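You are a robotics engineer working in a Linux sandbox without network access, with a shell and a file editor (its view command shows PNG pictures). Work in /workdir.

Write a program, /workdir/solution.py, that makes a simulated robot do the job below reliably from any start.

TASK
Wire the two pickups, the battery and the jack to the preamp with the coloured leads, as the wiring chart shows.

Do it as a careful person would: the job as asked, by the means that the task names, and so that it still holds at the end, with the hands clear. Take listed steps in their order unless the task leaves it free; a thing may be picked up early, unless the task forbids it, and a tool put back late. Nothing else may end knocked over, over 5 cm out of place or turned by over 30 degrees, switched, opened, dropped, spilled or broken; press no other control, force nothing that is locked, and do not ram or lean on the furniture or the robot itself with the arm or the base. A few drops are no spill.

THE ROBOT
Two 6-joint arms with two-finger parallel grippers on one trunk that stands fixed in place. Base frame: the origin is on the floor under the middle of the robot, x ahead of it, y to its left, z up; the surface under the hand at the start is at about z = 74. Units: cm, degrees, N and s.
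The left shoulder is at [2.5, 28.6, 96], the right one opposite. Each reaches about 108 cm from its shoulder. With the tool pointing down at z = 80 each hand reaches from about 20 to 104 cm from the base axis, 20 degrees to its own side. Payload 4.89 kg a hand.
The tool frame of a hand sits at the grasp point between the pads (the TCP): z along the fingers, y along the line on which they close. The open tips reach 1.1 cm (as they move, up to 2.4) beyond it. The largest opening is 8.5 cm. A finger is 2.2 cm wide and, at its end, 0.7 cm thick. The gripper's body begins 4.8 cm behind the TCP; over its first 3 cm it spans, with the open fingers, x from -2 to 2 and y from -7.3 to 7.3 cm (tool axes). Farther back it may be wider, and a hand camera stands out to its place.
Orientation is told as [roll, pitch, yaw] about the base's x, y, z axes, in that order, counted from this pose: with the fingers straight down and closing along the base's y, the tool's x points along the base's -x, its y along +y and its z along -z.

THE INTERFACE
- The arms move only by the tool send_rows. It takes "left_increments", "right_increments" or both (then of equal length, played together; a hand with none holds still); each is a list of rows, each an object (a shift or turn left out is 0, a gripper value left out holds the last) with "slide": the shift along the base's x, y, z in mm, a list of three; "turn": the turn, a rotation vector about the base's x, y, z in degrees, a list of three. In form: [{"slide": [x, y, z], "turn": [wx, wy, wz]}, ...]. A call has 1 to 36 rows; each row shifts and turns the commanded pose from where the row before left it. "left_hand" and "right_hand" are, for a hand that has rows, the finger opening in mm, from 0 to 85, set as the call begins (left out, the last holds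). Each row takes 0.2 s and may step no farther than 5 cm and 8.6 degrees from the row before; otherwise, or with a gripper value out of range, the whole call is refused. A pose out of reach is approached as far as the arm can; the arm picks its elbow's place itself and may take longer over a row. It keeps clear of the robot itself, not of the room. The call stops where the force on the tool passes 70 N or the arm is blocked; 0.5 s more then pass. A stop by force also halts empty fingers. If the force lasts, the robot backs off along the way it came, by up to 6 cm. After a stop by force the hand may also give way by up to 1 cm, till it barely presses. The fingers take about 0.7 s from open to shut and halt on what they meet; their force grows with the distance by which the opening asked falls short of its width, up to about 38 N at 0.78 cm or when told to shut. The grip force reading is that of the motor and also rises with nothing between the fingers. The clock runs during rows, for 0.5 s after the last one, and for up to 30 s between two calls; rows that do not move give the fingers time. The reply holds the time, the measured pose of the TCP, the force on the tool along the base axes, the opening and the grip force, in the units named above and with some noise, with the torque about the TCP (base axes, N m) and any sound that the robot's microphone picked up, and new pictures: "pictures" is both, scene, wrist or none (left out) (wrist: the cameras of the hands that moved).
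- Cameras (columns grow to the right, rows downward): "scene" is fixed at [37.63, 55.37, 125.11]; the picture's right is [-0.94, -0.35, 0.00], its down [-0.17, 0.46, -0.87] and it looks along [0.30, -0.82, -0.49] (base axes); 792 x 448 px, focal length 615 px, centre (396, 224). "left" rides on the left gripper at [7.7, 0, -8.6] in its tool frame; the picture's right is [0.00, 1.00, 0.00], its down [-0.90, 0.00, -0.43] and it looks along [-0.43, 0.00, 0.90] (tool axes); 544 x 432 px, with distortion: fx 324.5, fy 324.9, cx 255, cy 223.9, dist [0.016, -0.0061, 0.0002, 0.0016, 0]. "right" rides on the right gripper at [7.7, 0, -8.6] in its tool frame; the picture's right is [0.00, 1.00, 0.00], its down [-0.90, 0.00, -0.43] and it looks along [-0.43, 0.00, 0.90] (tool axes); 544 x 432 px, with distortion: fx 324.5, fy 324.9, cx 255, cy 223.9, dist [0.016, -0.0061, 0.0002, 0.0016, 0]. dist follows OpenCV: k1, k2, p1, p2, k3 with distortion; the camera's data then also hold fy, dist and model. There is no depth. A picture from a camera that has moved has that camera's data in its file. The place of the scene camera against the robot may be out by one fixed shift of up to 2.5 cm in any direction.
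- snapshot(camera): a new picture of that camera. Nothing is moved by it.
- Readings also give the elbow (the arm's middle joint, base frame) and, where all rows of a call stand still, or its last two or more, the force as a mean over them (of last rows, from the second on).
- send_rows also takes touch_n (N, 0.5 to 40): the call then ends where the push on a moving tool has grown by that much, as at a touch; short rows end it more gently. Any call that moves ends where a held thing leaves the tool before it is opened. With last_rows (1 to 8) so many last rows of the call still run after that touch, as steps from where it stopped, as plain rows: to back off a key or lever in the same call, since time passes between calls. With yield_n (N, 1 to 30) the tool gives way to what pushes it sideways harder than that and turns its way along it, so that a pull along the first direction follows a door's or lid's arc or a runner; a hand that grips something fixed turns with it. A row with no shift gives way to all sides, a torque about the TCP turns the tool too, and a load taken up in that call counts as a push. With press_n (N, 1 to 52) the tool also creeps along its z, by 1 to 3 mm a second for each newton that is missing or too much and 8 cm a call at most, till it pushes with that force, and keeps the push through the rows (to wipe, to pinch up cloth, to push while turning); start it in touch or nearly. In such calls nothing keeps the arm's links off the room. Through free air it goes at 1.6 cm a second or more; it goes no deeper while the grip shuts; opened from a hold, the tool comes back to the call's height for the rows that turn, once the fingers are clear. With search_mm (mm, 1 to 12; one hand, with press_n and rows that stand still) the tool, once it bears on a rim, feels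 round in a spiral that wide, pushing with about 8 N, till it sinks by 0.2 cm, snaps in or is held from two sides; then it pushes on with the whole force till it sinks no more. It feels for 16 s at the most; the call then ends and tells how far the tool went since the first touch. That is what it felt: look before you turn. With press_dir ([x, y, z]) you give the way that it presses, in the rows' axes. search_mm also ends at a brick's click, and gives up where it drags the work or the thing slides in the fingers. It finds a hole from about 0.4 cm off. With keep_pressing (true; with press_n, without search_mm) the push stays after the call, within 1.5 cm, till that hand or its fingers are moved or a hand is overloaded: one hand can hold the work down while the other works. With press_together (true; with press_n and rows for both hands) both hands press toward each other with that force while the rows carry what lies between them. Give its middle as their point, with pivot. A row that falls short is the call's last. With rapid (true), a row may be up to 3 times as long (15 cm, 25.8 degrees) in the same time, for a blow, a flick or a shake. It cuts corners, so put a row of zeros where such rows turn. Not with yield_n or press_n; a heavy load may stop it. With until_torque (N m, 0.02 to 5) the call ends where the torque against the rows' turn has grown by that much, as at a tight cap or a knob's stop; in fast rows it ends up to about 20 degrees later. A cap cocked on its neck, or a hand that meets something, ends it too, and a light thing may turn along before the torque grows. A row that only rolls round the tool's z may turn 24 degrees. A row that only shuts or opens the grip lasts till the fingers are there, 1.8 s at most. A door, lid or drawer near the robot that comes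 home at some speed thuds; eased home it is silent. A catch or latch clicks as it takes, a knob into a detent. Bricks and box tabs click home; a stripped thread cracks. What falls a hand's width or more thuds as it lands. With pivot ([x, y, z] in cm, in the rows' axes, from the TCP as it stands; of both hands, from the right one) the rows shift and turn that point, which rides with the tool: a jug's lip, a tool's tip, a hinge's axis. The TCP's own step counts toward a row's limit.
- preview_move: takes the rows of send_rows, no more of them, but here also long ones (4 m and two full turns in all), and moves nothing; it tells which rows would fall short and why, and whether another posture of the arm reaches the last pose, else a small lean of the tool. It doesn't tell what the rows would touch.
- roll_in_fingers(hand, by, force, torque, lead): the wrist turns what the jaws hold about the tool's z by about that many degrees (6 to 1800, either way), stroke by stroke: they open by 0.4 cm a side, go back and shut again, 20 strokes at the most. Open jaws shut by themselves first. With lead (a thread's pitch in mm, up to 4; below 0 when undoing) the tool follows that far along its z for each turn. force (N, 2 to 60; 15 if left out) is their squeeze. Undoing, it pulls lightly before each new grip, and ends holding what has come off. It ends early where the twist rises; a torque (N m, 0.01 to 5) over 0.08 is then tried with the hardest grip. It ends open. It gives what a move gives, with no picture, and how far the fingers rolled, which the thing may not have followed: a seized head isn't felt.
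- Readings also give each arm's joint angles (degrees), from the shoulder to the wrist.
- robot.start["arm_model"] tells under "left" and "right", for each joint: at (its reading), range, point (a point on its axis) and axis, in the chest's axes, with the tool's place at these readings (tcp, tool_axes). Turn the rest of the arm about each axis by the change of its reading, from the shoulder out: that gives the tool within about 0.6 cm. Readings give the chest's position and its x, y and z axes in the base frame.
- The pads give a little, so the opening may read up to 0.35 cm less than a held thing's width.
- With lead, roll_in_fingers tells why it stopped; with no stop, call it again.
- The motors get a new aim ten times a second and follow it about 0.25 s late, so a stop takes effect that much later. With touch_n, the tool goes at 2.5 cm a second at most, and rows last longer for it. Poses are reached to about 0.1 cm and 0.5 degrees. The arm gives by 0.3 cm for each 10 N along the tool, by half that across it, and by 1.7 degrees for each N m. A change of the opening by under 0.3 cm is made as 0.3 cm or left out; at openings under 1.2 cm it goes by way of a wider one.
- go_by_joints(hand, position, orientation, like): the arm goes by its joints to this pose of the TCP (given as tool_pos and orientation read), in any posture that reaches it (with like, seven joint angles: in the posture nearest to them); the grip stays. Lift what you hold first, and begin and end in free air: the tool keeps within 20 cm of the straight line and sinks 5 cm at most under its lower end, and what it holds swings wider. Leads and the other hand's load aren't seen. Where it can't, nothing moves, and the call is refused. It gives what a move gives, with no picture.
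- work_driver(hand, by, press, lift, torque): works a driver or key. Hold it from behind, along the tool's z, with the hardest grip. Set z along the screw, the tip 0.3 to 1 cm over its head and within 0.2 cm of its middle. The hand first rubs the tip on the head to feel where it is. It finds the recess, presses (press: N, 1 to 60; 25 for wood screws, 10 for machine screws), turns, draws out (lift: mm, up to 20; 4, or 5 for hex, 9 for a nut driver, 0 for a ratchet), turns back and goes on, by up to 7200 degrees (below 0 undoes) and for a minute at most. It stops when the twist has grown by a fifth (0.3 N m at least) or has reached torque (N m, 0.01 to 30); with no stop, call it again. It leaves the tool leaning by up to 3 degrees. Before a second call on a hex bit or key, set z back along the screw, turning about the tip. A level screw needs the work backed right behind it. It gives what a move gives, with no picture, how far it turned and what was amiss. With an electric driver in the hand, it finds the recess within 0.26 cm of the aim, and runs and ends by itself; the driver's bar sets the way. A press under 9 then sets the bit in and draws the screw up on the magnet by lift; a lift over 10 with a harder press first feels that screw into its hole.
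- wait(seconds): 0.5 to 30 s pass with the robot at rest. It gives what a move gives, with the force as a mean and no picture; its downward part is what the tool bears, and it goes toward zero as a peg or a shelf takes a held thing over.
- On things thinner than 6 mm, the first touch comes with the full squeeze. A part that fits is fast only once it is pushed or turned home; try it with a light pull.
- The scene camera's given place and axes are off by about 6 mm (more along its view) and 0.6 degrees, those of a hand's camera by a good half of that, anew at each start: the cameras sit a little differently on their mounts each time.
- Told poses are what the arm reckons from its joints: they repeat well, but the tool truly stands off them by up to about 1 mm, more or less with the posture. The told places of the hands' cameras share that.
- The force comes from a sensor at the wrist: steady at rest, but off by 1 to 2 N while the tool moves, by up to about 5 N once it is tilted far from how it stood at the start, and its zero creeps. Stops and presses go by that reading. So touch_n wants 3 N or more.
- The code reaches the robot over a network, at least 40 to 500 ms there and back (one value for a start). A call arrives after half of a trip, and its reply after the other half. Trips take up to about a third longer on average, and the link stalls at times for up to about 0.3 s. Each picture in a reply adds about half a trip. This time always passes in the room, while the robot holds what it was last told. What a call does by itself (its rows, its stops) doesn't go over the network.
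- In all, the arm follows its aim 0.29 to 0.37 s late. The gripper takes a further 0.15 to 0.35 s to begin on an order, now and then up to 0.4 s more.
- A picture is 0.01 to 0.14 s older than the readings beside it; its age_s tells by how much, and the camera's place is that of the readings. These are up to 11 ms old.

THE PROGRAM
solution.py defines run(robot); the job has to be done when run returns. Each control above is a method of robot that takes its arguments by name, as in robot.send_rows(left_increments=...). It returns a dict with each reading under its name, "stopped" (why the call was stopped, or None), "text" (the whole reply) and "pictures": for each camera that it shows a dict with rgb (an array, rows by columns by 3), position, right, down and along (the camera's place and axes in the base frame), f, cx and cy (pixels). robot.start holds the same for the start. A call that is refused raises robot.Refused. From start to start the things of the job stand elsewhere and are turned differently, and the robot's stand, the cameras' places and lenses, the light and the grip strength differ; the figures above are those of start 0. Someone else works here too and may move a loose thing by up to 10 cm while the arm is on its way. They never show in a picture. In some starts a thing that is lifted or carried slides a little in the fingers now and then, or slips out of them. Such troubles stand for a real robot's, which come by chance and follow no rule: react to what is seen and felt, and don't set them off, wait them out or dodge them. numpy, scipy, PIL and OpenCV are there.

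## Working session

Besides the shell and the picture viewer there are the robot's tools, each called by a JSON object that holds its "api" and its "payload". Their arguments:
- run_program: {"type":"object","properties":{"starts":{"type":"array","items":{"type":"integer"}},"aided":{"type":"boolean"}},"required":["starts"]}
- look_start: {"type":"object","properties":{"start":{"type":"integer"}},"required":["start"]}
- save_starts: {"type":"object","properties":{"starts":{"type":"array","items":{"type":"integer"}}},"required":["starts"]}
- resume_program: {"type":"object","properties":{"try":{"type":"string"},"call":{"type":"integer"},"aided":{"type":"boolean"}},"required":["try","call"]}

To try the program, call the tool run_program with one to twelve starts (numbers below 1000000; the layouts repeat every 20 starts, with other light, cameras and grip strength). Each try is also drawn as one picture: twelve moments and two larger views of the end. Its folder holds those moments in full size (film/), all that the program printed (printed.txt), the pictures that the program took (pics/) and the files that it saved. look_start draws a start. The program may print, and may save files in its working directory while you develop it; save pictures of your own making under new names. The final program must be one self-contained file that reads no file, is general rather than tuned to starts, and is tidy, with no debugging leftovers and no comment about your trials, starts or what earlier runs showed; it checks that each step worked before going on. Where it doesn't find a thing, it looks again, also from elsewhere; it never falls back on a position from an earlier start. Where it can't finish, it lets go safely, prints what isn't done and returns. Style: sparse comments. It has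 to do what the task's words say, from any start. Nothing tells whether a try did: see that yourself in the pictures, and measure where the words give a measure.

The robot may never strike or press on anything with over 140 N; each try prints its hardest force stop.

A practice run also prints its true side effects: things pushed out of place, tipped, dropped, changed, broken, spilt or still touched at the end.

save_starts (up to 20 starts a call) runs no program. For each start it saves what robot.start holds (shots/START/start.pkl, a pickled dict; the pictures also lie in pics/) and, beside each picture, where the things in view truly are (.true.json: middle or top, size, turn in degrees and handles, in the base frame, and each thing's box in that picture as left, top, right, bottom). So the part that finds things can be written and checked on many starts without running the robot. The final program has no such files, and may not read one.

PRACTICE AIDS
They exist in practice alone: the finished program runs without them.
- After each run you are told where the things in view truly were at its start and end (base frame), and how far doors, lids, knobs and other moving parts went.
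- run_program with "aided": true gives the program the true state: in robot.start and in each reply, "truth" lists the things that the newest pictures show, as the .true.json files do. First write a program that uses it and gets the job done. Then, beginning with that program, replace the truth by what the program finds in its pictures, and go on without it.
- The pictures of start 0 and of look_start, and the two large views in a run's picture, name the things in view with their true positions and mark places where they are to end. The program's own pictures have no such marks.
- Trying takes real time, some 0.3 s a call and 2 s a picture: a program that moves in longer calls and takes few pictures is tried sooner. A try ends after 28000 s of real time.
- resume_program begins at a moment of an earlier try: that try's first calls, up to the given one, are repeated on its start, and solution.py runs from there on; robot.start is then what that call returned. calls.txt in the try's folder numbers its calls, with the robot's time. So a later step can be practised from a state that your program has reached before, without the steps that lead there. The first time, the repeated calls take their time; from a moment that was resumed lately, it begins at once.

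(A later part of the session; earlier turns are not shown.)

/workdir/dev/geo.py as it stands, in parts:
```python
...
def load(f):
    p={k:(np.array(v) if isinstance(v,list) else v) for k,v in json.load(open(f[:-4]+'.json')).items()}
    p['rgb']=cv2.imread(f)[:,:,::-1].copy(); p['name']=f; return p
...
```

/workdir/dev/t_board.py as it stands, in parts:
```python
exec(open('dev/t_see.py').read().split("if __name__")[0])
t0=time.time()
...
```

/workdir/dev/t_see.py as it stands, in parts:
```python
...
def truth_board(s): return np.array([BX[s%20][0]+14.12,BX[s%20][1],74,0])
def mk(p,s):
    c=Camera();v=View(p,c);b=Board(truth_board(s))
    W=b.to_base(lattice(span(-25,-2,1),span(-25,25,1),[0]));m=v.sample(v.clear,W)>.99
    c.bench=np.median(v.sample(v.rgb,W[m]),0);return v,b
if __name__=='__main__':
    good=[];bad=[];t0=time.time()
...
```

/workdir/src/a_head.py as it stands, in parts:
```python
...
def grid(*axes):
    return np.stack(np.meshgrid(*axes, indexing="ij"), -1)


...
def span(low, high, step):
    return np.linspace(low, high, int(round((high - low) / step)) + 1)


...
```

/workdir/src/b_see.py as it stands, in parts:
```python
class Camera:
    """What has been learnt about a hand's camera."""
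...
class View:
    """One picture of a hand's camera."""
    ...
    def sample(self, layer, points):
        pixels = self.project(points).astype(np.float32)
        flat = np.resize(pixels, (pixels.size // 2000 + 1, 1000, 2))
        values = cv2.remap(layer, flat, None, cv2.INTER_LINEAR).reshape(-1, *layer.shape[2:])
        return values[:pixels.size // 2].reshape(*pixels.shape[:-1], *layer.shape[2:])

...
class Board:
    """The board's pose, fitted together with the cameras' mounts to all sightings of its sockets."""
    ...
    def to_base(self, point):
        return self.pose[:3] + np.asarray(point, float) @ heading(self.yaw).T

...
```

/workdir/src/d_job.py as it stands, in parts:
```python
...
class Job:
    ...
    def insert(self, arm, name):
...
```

```bash
cd /workdir && cat > dev/held.py <<'E'
import pickle, sys, numpy as np
from scipy.spatial.transform import Rotation as R
L=pickle.load(open(sys.argv[1]+'/log.pkl','rb'))
prev=None
for i,(n,k,r) in enumerate(L):
    for h in ('left','right'):
        if h in r['pictures'] and r.get('truth') and f'{h}_gripper_width' in r and 0.6<r[f'{h}_gripper_width']<1.3:
            p=np.array(r[f'{h}_tool_pos']);o=r[f'{h}_orientation'];M=R.from_euler('xyz',o,degrees=True)
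            T=[t for t in r['truth'] if 'plug' in t['name']]
            if not T: continue
            t=min(T,key=lambda t:np.linalg.norm(np.array(t['centre'])-p-[0,0,-2]))
            d=M.inv().apply(np.array(t['centre'])-p)
            print(i+1,h[0],t['name'][:3],'rel',d.round(2),'tilt',t.get('tilt'),'dyaw',round((t['yaw']+90-o[2]+90)%180-90),'z',p[2].round(1),'w',r[f'{h}_gripper_width'],'gf',r[f'{h}_grip_force'],'snap' if 'snap' in r['text'] else '')
E
for s in 3 9 10; do echo == $s; python3 dev/held.py runs/010_start$s; done
```

```text
== 3
21 l blu rel [ 0.35  0.   -2.1 ] tilt 90 dyaw 0 z 76.6 w 1.01 gf 36.0 
22 l blu rel [ 0.38 -0.   -2.15] tilt 90 dyaw 0 z 79.6 w 1.01 gf 36.3 
23 l blu rel [ 0.37 -0.03 -2.08] tilt 90 dyaw 0 z 79.3 w 1.01 gf 36.2 
25 l blu rel [ 0.29  0.04 -2.05] tilt 91 dyaw 0 z 79.4 w 1.01 gf 35.4 snap
35 r blu rel [ 0.33  0.01 -2.09] tilt 90 dyaw 0 z 76.6 w 1.01 gf 36.3 
36 r blu rel [ 0.36  0.01 -2.06] tilt 90 dyaw 0 z 79.6 w 1.01 gf 36.1 
37 r blu rel [ 0.39 -0.01 -2.12] tilt 90 dyaw 0 z 79.3 w 1.01 gf 36.1 
39 r blu rel [ 0.35 -0.   -2.04] tilt 91 dyaw 0 z 79.3 w 1.01 gf 35.5 snap
49 l gre rel [ 0.35 -0.03 -2.02] tilt 90 dyaw 0 z 76.5 w 1.01 gf 35.7 
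50 l gre rel [ 0.45 -0.05 -1.96] tilt 90 dyaw 0 z 79.5 w 1.01 gf 35.9 
51 l gre rel [ 0.41  0.03 -2.  ] tilt 90 dyaw 0 z 79.3 w 1.01 gf 35.4 
53 l gre rel [ 0.38  0.01 -1.99] tilt 90 dyaw 0 z 79.3 w 1.01 gf 36.4 snap
62 l gre rel [ 0.4   0.   -2.14] tilt 90 dyaw 0 z 76.6 w 1.01 gf 35.7 
63 l gre rel [ 0.42 -0.   -2.08] tilt 90 dyaw 0 z 79.6 w 1.01 gf 35.8 
64 l gre rel [ 0.45 -0.05 -2.05] tilt 93 dyaw 1 z 79.4 w 0.95 gf 35.7 
66 l gre rel [ 0.45  0.03 -2.05] tilt 92 dyaw 1 z 79.3 w 1.01 gf 36.2 snap
75 l red rel [ 0.27  0.14 -2.34] tilt 90 dyaw 0 z 76.8 w 1.01 gf 36.2 
76 l red rel [ 0.27  0.08 -2.32] tilt 90 dyaw 0 z 79.8 w 0.92 gf 35.6 
83 l red rel [ 0.45  0.05 -2.01] tilt 90 dyaw 0 z 76.5 w 1.01 gf 35.9 
84 l red rel [ 0.44  0.03 -1.99] tilt 90 dyaw 0 z 79.5 w 1.01 gf 35.9 
85 l red rel [ 0.46  0.04 -2.02] tilt 90 dyaw 0 z 79.3 w 1.01 gf 35.8 
87 l red rel [ 0.41  0.02 -1.99] tilt 91 dyaw 0 z 79.3 w 1.01 gf 35.6 snap
96 l red rel [ 0.31  0.03 -2.  ] tilt 99 dyaw 2 z 76.7 w 1.01 gf 36.1 
97 l red rel [ 0.29  0.   -1.97] tilt 99 dyaw 2 z 79.6 w 1.01 gf 36.4 
98 l red rel [ 0.31  0.05 -1.93] tilt 99 dyaw 1 z 83.9 w 0.95 gf 35.9 
116 r yel rel [ 0.42  0.06 -2.09] tilt 90 dyaw 0 z 76.6 w 1.09 gf 36.0 
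117 r yel rel [ 0.43  0.15 -2.04] tilt 90 dyaw -1 z 79.5 w 1.04 gf 35.9 
118 r yel rel [ 0.39  0.03 -2.1 ] tilt 91 dyaw -1 z 79.3 w 1.09 gf 35.6 
132 r yel rel [-0.27 -0.05 -2.26] tilt 94 dyaw -1 z 77.2 w 1.01 gf 36.0 
133 r yel rel [-0.29 -0.03 -2.27] tilt 94 dyaw -1 z 80.1 w 1.01 gf 35.7 
134 r yel rel [-0.25 -0.01 -2.23] tilt 94 dyaw 0 z 79.2 w 1.01 gf 35.3 
136 r yel rel [-0.27 -0.03 -2.23] tilt 93 dyaw -1 z 79.4 w 1.01 gf 35.6 
137 r yel rel [-0.28 -0.02 -2.26] tilt 90 dyaw 0 z 79.5 w 1.01 gf 35.7 
139 r yel rel [-0.28 -0.03 -2.22] tilt 93 dyaw 0 z 82.0 w 1.01 gf 35.6 
148 r yel rel [ 0.18 -0.   -1.78] tilt 92 dyaw 0 z 76.6 w 0.95 gf 35.7 
149 r yel rel [ 0.26  0.   -1.74] tilt 92 dyaw 0 z 79.5 w 0.95 gf 36.2 
150 r yel rel [ 0.2  -0.   -1.71] tilt 92 dyaw 0 z 79.3 w 0.95 gf 35.6 
152 r yel rel [ 0.18  0.04 -1.48] tilt 93 dyaw -2 z 79.2 w 0.92 gf 35.6 
153 r yel rel [ 0.15 -0.01 -1.26] tilt 98 dyaw -9 z 79.3 w 0.95 gf 35.4 
155 r yel rel [ 0.19 -0.03 -1.26] tilt 99 dyaw -10 z 82.2 w 0.95 gf 36.1 
164 r yel rel [-0.13 -0.   -1.75] tilt 93 dyaw 0 z 76.8 w 0.95 gf 35.7 
165 r yel rel [-0.09  0.03 -1.72] tilt 93 dyaw -1 z 79.5 w 0.95 gf 35.5 
171 r yel rel [ 0.11  0.09 -2.17] tilt 91 dyaw 1 z 77.0 w 1.04 gf 35.7 
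172 r yel rel [ 0.1   0.12 -2.13] tilt 91 dyaw 1 z 79.9 w 1.04 gf 35.9 
173 r yel rel [ 0.11  0.03 -2.17] tilt 91 dyaw 1 z 81.2 w 1.01 gf 35.7 
175 r yel rel [-0.14  0.01 -1.57] tilt 88 dyaw 2 z 79.0 w 0.92 gf 35.8 
176 r yel rel [-0.09  0.03 -1.53] tilt 87 dyaw 2 z 78.9 w 0.92 gf 35.7 
178 r yel rel [-0.03  0.05 -1.55] tilt 89 dyaw 1 z 82.0 w 0.92 gf 35.9 
187 r yel rel [ 0.09  0.06 -2.1 ] tilt 90 dyaw 0 z 76.9 w 1.09 gf 31.8 
188 r yel rel [ 0.12  0.08 -2.09] tilt 90 dyaw 0 z 79.9 w 1.04 gf 35.3 
189 r yel rel [ 0.14  0.05 -2.13] tilt 90 dyaw 0 z 79.3 w 1.04 gf 36.5 
== 9
21 l blu rel [ 0.42  0.03 -2.04] tilt 90 dyaw 0 z 76.5 w 1.01 gf 33.9 
22 l blu rel [ 0.42  0.03 -2.07] tilt 90 dyaw 0 z 79.5 w 1.01 gf 34.2 
23 l blu rel [ 0.37 -0.03 -2.07] tilt 90 dyaw 0 z 79.3 w 1.01 gf 33.4 
25 l blu rel [ 0.04  0.01 -1.87] tilt 90 dyaw 0 z 79.2 w 1.01 gf 33.7 snap
34 l blu rel [ 0.45 -0.01 -1.93] tilt 90 dyaw 0 z 76.4 w 1.01 gf 33.9 
35 l blu rel [ 0.42  0.   -1.96] tilt 90 dyaw 0 z 79.5 w 1.01 gf 33.3 
36 l blu rel [ 0.44 -0.03 -1.98] tilt 90 dyaw 0 z 79.3 w 1.01 gf 33.8 
38 l blu rel [ 0.01 -0.01 -1.81] tilt 91 dyaw 0 z 79.1 w 0.97 gf 34.3 snap
47 l gre rel [ 0.5   0.   -1.98] tilt 90 dyaw 0 z 76.5 w 1.01 gf 34.2 
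48 l gre rel [ 0.41  0.02 -2.04] tilt 90 dyaw 0 z 79.4 w 1.01 gf 33.7 
49 l gre rel [ 0.49  0.02 -2.04] tilt 90 dyaw 0 z 79.2 w 1.01 gf 33.2 
51 l gre rel [ 0.06 -0.02 -1.85] tilt 90 dyaw 0 z 79.2 w 1.01 gf 33.8 snap
60 l gre rel [ 0.35 -0.03 -1.93] tilt 90 dyaw 0 z 76.4 w 1.01 gf 33.6 
61 l gre rel [ 0.34 -0.03 -1.97] tilt 90 dyaw 0 z 79.5 w 1.01 gf 33.8 
62 l gre rel [ 0.39  0.02 -1.9 ] tilt 90 dyaw 0 z 79.2 w 1.01 gf 33.5 
64 l gre rel [ 0.01 -0.   -1.79] tilt 90 dyaw 0 z 79.1 w 1.01 gf 33.7 snap
73 l red rel [ 0.53 -0.03 -1.99] tilt 90 dyaw 0 z 76.5 w 1.01 gf 33.8 
74 l red rel [ 0.53 -0.03 -1.95] tilt 90 dyaw 0 z 79.4 w 1.01 gf 33.9 
75 l red rel [ 0.55 -0.   -2.01] tilt 90 dyaw 0 z 79.2 w 1.01 gf 33.8 
77 l red rel [ 0.04  0.02 -1.82] tilt 90 dyaw 0 z 79.1 w 1.01 gf 34.4 snap
94 l red rel [ 0.42 -0.   -1.93] tilt 90 dyaw 0 z 76.4 w 1.01 gf 33.7 
95 l red rel [ 0.41 -0.06 -1.98] tilt 89 dyaw 0 z 79.0 w 0.97 gf 33.7 
96 l red rel [ 0.44 -0.02 -1.93] tilt 79 dyaw -1 z 80.1 w 0.97 gf 33.7 
110 l red rel [ 0.55 -0.   -1.99] tilt 90 dyaw 0 z 76.5 w 1.01 gf 33.9 
111 l red rel [ 0.52 -0.   -2.03] tilt 90 dyaw 0 z 79.5 w 1.01 gf 33.5 
112 l red rel [ 0.5  -0.03 -2.02] tilt 91 dyaw 0 z 83.9 w 1.01 gf 34.0 
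126 l red rel [-0.36  0.01 -1.29] tilt 63 dyaw 2 z 76.5 w 0.97 gf 33.7 
127 l red rel [-0.37  0.   -1.24] tilt 63 dyaw 2 z 79.4 w 0.97 gf 34.1 
128 l red rel [-0.33 -0.05 -1.23] tilt 63 dyaw 2 z 79.2 w 0.97 gf 33.9 
130 l red rel [-0.33 -0.02 -1.26] tilt 62 dyaw 2 z 79.3 w 0.97 gf 33.6 
131 l red rel [-0.37  0.03 -1.26] tilt 53 dyaw 2 z 79.9 w 0.97 gf 33.9 
133 l red rel [-0.38 -0.07 -1.26] tilt 62 dyaw 2 z 82.0 w 0.97 gf 33.7 
150 l yel rel [ 0.36  0.03 -1.95] tilt 90 dyaw 0 z 76.4 w 1.01 gf 33.7 
151 l yel rel [ 0.38  0.06 -1.92] tilt 90 dyaw 0 z 79.4 w 1.01 gf 33.4 
152 l yel rel [ 0.4  -0.05 -1.91] tilt 90 dyaw 0 z 79.2 w 1.01 gf 34.0 
154 l yel rel [ 0.04 -0.02 -1.82] tilt 90 dyaw 0 z 79.1 w 1.01 gf 33.9 snap
163 l yel rel [ 0.45 -0.03 -1.94] tilt 90 dyaw 0 z 76.4 w 0.97 gf 34.1 
164 l yel rel [ 0.4   0.02 -1.93] tilt 90 dyaw 0 z 79.4 w 0.97 gf 33.9 
165 l yel rel [ 0.36  0.01 -1.89] tilt 90 dyaw 0 z 79.2 w 0.97 gf 33.6 
167 l yel rel [ 0.02 -0.01 -1.86] tilt 90 dyaw 0 z 79.2 w 0.97 gf 34.0 snap
== 10
22 r blu rel [ 0.5   0.05 -2.23] tilt 90 dyaw 0 z 76.7 w 0.99 gf 32.8 
23 r blu rel [ 0.42  0.06 -2.27] tilt 90 dyaw 0 z 79.7 w 0.99 gf 32.3 
24 r blu rel [ 0.46 -0.   -2.29] tilt 90 dyaw 0 z 79.4 w 0.99 gf 32.4 
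26 r blu rel [ 0.39 -0.03 -2.23] tilt 91 dyaw -1 z 79.5 w 0.99 gf 33.4 snap
35 r blu rel [ 0.45  0.06 -2.07] tilt 90 dyaw 0 z 76.6 w 0.99 gf 33.1 
36 r blu rel [ 0.45  0.03 -2.07] tilt 90 dyaw 0 z 79.6 w 0.99 gf 32.8 
37 r blu rel [ 0.41  0.03 -2.02] tilt 90 dyaw 0 z 79.3 w 0.99 gf 32.9 
39 r blu rel [ 0.38  0.02 -2.04] tilt 90 dyaw 0 z 79.4 w 0.99 gf 32.4 snap
48 r gre rel [ 0.33  0.01 -2.16] tilt 90 dyaw 0 z 76.7 w 0.99 gf 32.8 
49 r gre rel [ 0.35 -0.   -2.16] tilt 90 dyaw 0 z 79.7 w 0.99 gf 32.7 
50 r gre rel [ 0.39  0.06 -2.21] tilt 90 dyaw 0 z 82.1 w 0.99 gf 32.7 
60 l gre rel [ 0.39  0.08 -2.01] tilt 90 dyaw 0 z 76.5 w 0.99 gf 32.7 
61 l gre rel [ 0.38  0.08 -2.02] tilt 90 dyaw 0 z 79.5 w 0.99 gf 33.0 
62 l gre rel [ 0.38 -0.03 -2.05] tilt 90 dyaw 0 z 79.4 w 0.99 gf 32.9 
64 l gre rel [ 0.36  0.01 -1.99] tilt 90 dyaw 0 z 79.3 w 0.99 gf 33.3 snap
74 r gre rel [ 0.29  0.01 -2.08] tilt 90 dyaw 0 z 76.6 w 0.99 gf 33.1 
75 r gre rel [ 0.31  0.03 -2.06] tilt 90 dyaw 0 z 79.6 w 0.99 gf 32.7 
76 r gre rel [ 0.37 -0.01 -2.1 ] tilt 90 dyaw 0 z 82.1 w 0.99 gf 32.7 
86 l gre rel [ 0.29 -0.03 -2.1 ] tilt 90 dyaw 0 z 76.6 w 0.99 gf 32.6 
87 l gre rel [ 0.32 -0.02 -2.13] tilt 90 dyaw 0 z 79.6 w 0.99 gf 33.0 
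88 l gre rel [ 0.36 -0.01 -2.06] tilt 90 dyaw 0 z 79.4 w 0.97 gf 33.8 
90 l gre rel [ 0.31  0.01 -2.05] tilt 91 dyaw 0 z 79.4 w 0.97 gf 33.2 snap
99 l red rel [ 0.36 -0.04 -2.08] tilt 90 dyaw 0 z 76.6 w 0.99 gf 32.9 
100 l red rel [ 0.39  0.03 -2.07] tilt 90 dyaw 0 z 79.6 w 0.99 gf 32.7 
101 l red rel [ 0.35 -0.02 -2.03] tilt 90 dyaw 0 z 79.3 w 0.99 gf 32.6 
103 l red rel [ 0.3   0.02 -2.02] tilt 91 dyaw 0 z 79.3 w 0.99 gf 32.6 snap
112 l red rel [ 0.35 -0.01 -2.15] tilt 90 dyaw 0 z 76.6 w 0.99 gf 32.2 
113 l red rel [ 0.38  0.01 -2.12] tilt 90 dyaw 0 z 79.6 w 0.99 gf 32.8 
114 l red rel [ 0.34 -0.04 -2.18] tilt 90 dyaw 0 z 84.0 w 0.99 gf 32.3 
128 l red rel [-0.6   0.04 -1.34] tilt 59 dyaw 6 z 76.7 w 0.99 gf 32.8 
129 l red rel [-0.59  0.02 -1.38] tilt 59 dyaw 6 z 79.7 w 0.97 gf 32.9 
130 l red rel [-0.65 -0.01 -1.4 ] tilt 61 dyaw 4 z 79.4 w 0.97 gf 32.7 
132 l red rel [-0.64  0.01 -1.34] tilt 60 dyaw 4 z 79.3 w 0.97 gf 32.8 
133 l red rel [-0.65  0.03 -1.34] tilt 51 dyaw 5 z 80.0 w 0.97 gf 32.5 
135 l red rel [-0.65 -0.03 -1.42] tilt 60 dyaw 4 z 82.1 w 0.97 gf 32.5 
144 l red rel [ 0.34  0.03 -2.  ] tilt 95 dyaw -11 z 76.6 w 0.97 gf 32.8 
145 l red rel [ 0.38  0.05 -1.95] tilt 95 dyaw -11 z 79.6 w 0.97 gf 32.2 
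146 l red rel [ 0.33  0.   -2.  ] tilt 95 dyaw -10 z 79.3 w 0.97 gf 32.4 
148 l red rel [ 0.24  0.04 -1.93] tilt 98 dyaw -15 z 79.2 w 0.97 gf 33.0 
149 l red rel [ 0.26  0.03 -1.93] tilt 89 dyaw 1 z 79.2 w 0.97 gf 32.4 snap
```

```bash
cd /workdir && cat > dev/pics.py <<'E'
import pickle, glob, json, re, numpy as np, cv2
def load(run):
    """list of (call index, hand, picture dict with rgb, reply)"""
    L=pickle.load(open(run+'/log.pkl','rb'))
    files={}
    for f in sorted(glob.glob(run+'/pics/*.png')):
        m=re.search(r'(\d+)_(\w+)\.png',f)
        if int(m[1])>0: files.setdefault(m[2],[]).append(f)
    out=[];n={}
    for i,(name,k,r) in enumerate(L):
        for h,p in r['pictures'].items():
            j=n.get(h,0);n[h]=j+1
            out.append((i+1,h,dict(p,file=files[h][j]),r))
    return out
def rgb(p):
    p['rgb']=cv2.imread(p['file'])[...,::-1].copy();return p
E
python3 - <<'E'
import sys; sys.path.insert(0,'/workdir/dev')
from pics import *
ims=[]
for run,calls in (('010_start3',[21,22,23,25,51,85,118,134,150]),('010_start9',[21,22,23,25,49,75,152,128,96]),('010_start10',[22,23,24,26,62,101,114,130,146])):
    P=load('/workdir/runs/'+run);row=[]
    for c in calls:
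        p=[q for q in P if q[0]==c][0][2];im=cv2.imread(p['file'])
        cx=int(p['cx']);cy=int(p['cy'])
        im=cv2.resize(im[cy-5:cy+165,cx-35:cx+35],None,fx=2.5,fy=2.5,interpolation=cv2.INTER_CUBIC);cv2.putText(im,str(c),(3,14),0,.5,(255,0,255));row.append(im)
    ims.append(np.hstack(row))
cv2.imwrite('/workdir/tmp/m.png',np.vstack(ims))
E
```

```text
(no output)
```

View /workdir/tmp/m.png

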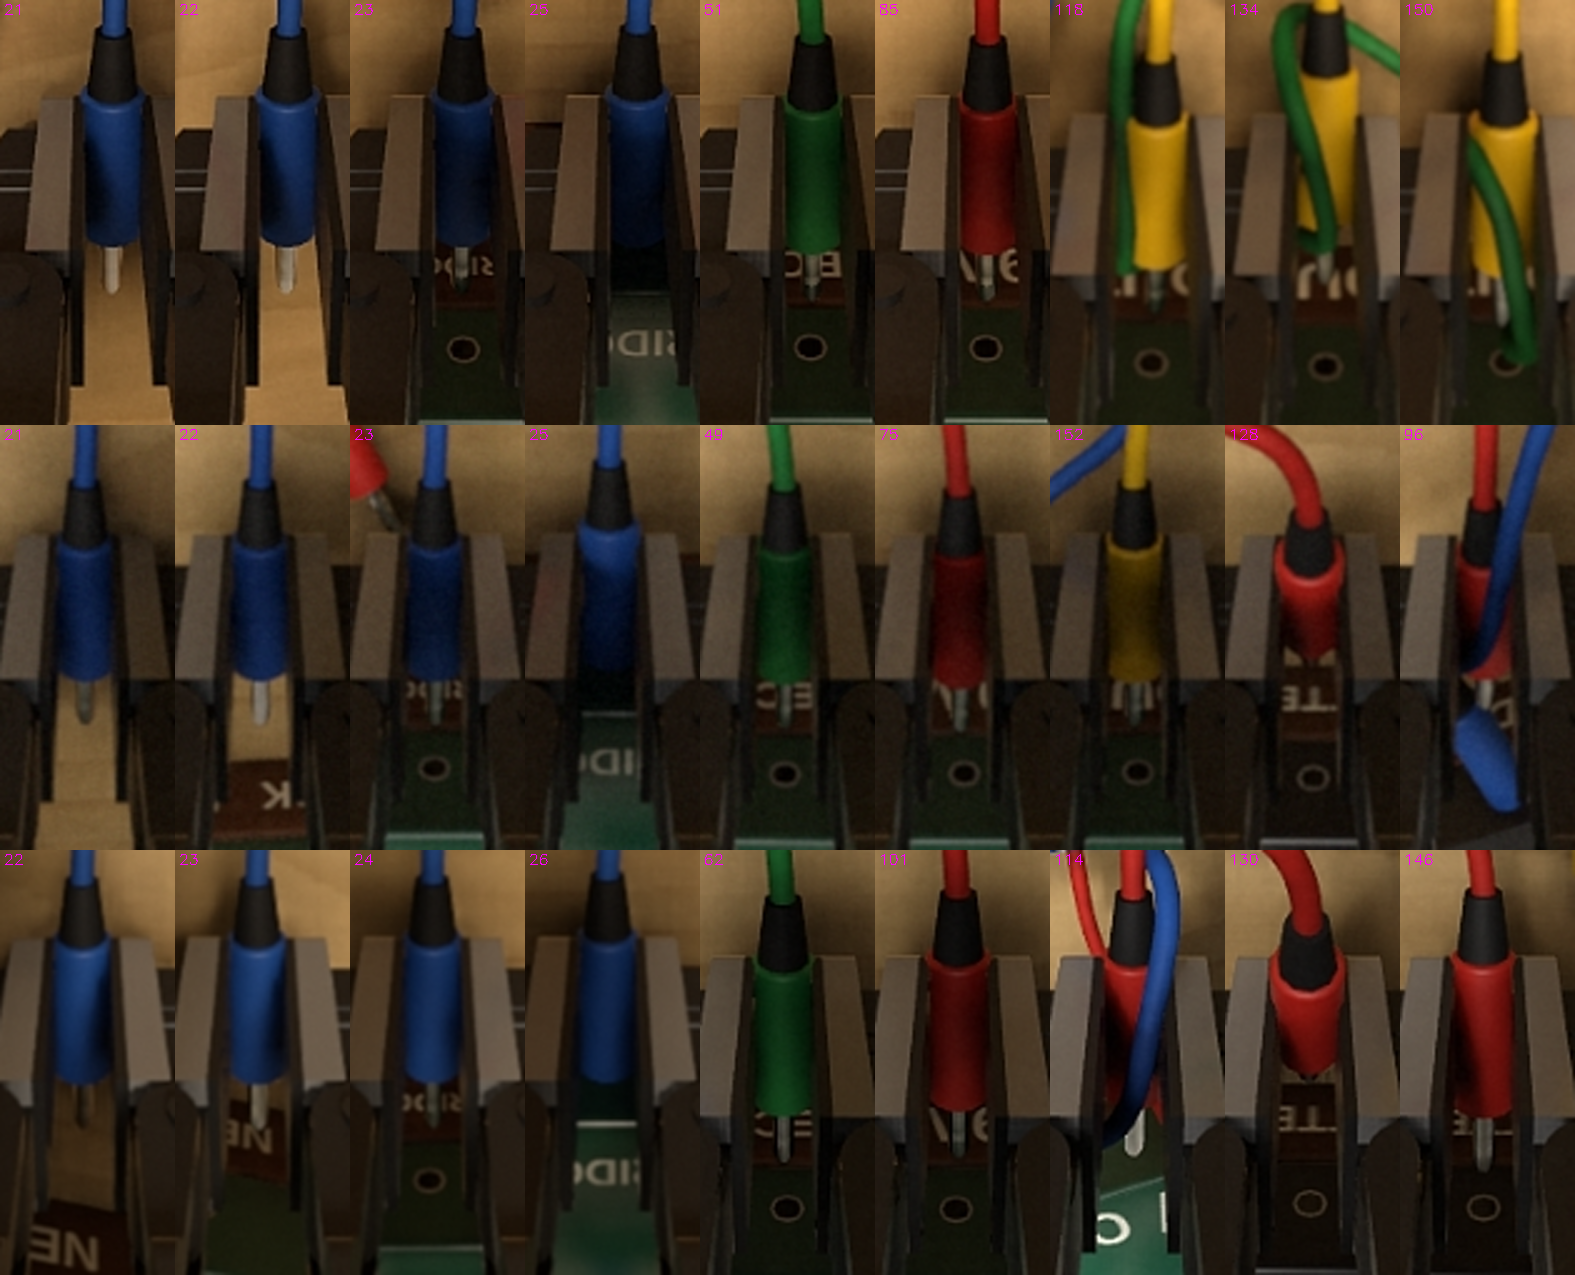

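```bash
cd /workdir && python3 - <<'E'
exec(open('dev/t_see.py').read().split("if __name__")[0])
ims=[]
for s in range(20):
    b=Board(truth_board(s));G=b.to_base(grid(span(8,-45,.25),span(60,-55,.25),[0])[:,:,0])
    acc=np.zeros(G.shape);w=np.zeros(G.shape[:2])
    for ss in (s,s+20,s+40):
      st=pickle.load(open(f'shots/{ss}/start.pkl','rb'))
      for h in ('left','right'):
        v,_=mk(st['pictures'][h],ss);m=v.sample(v.clear,G)*(w==0)
        m=(m>.99)*1.
        acc+=v.sample(v.rgb,G)*m[...,None];w+=m
    v=View(st['pictures']['scene'],Camera());m=(w==0)*1.
    acc+=v.sample(v.rgb,G)*m[...,None]*.8
    im=acc.clip(0,255).astype(np.uint8)[...,::-1].copy()
    for x in (-18,-35): cv2.line(im,(0,int((8-x)*4)),(460,int((8-x)*4)),(255,255,255),1)
    cv2.putText(im,str(s),(3,14),0,.5,(255,0,255));ims.append(im)
cv2.imwrite('tmp/m.png',np.vstack([np.hstack(ims[k:k+4]) for k in range(0,20,4)]))
E
```

```text
Traceback (most recent call last):
  File "<stdin>", line 4, in <module>
  File "<string>", line 72, in span
ValueError: Number of samples, -211, must be non-negative.
```

View /workdir/tmp/m.png

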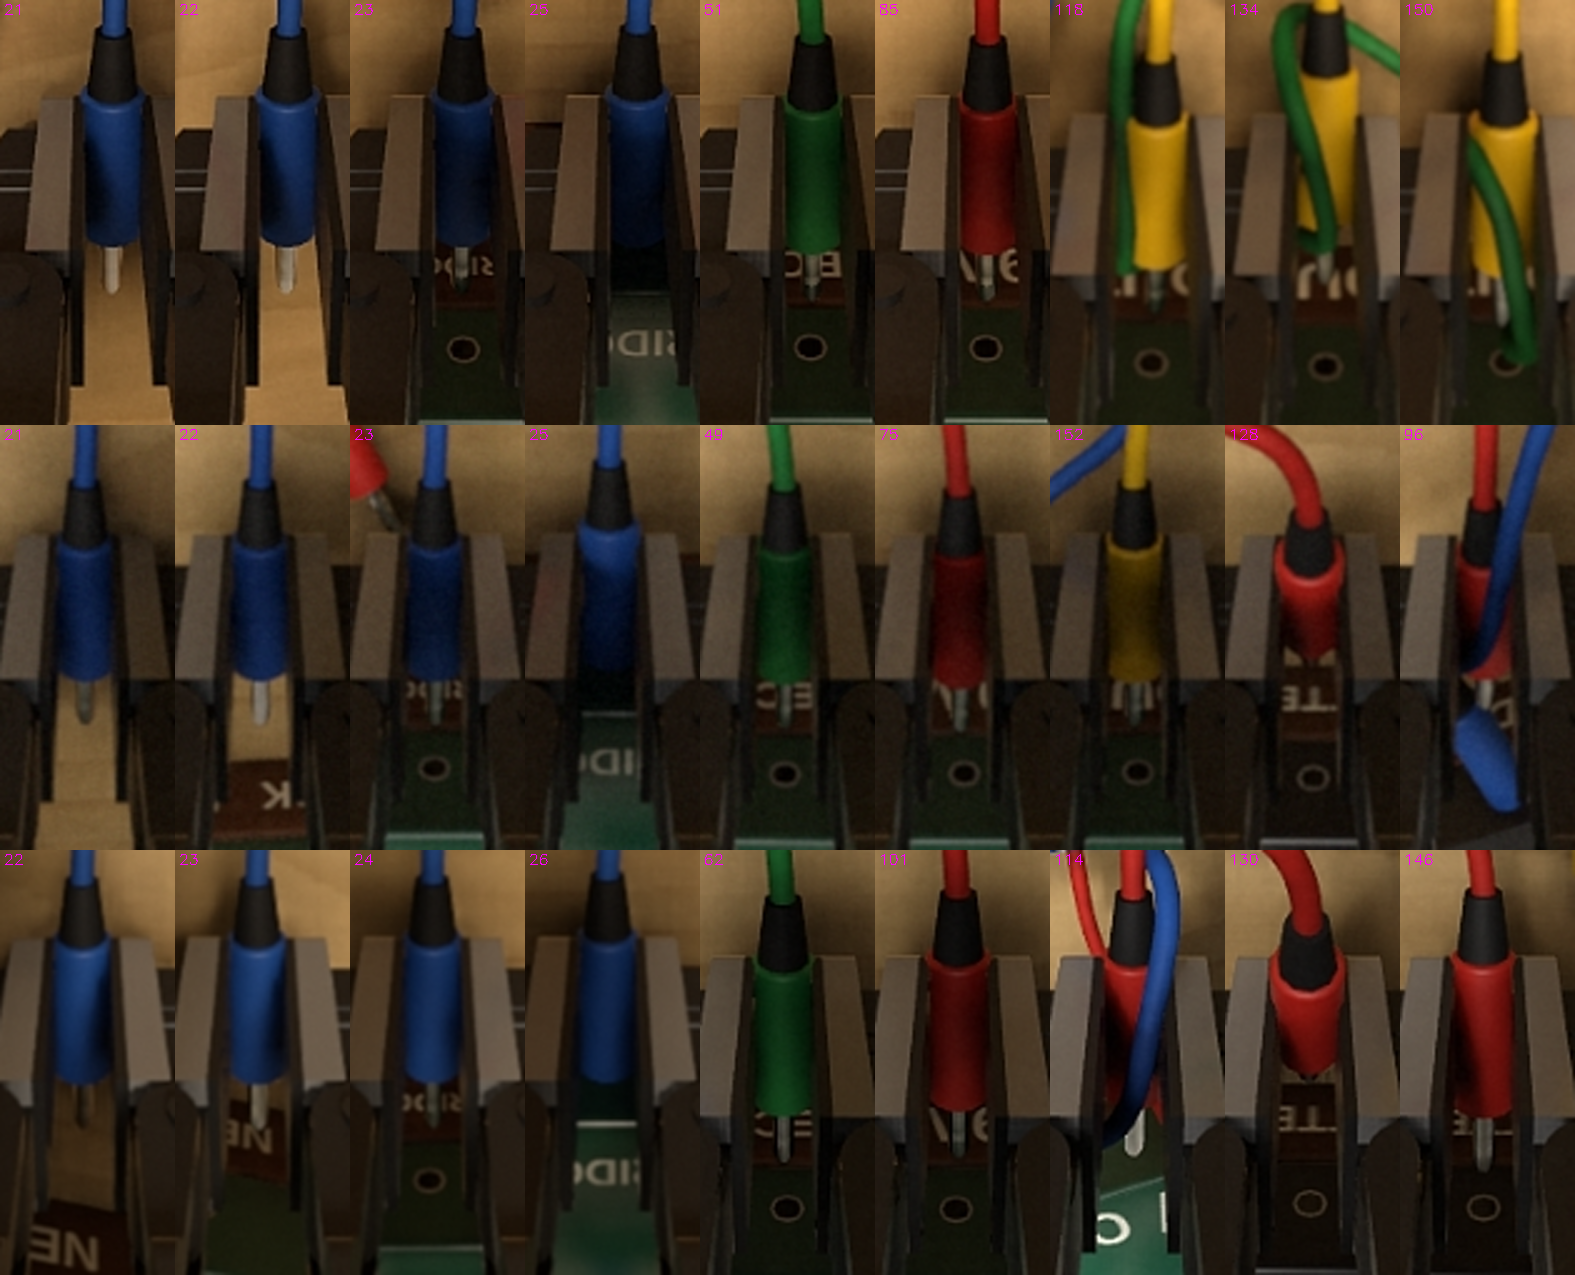

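```bash
cd /workdir && python3 - <<'E'
exec(open('dev/t_see.py').read().split("if __name__")[0])
ims=[]
for s in range(20):
    b=Board(truth_board(s));G=b.to_base(grid(span(-45,8,.25)[::-1],span(-55,60,.25)[::-1],[0])[:,:,0])
    acc=np.zeros(G.shape);w=np.zeros(G.shape[:2])
    for ss in (s,s+20,s+40):
      st=pickle.load(open(f'shots/{ss}/start.pkl','rb'))
      for h in ('left','right'):
        v,_=mk(st['pictures'][h],ss);m=v.sample(v.clear,G)*(w==0)
        m=(m>.99)*1.
        acc+=v.sample(v.rgb,G)*m[...,None];w+=m
    v=View(st['pictures']['scene'],Camera());m=(w==0)*1.
    acc+=v.sample(v.rgb,G)*m[...,None]*.8
    im=acc.clip(0,255).astype(np.uint8)[...,::-1].copy()
    for x in (-18,-35): cv2.line(im,(0,int((8-x)*4)),(460,int((8-x)*4)),(255,255,255),1)
    cv2.putText(im,str(s),(3,14),0,.5,(255,0,255));ims.append(im)
cv2.imwrite('tmp/m.png',np.vstack([np.hstack(ims[k:k+4]) for k in range(0,20,4)]))
E
```

```text
(no output)
```

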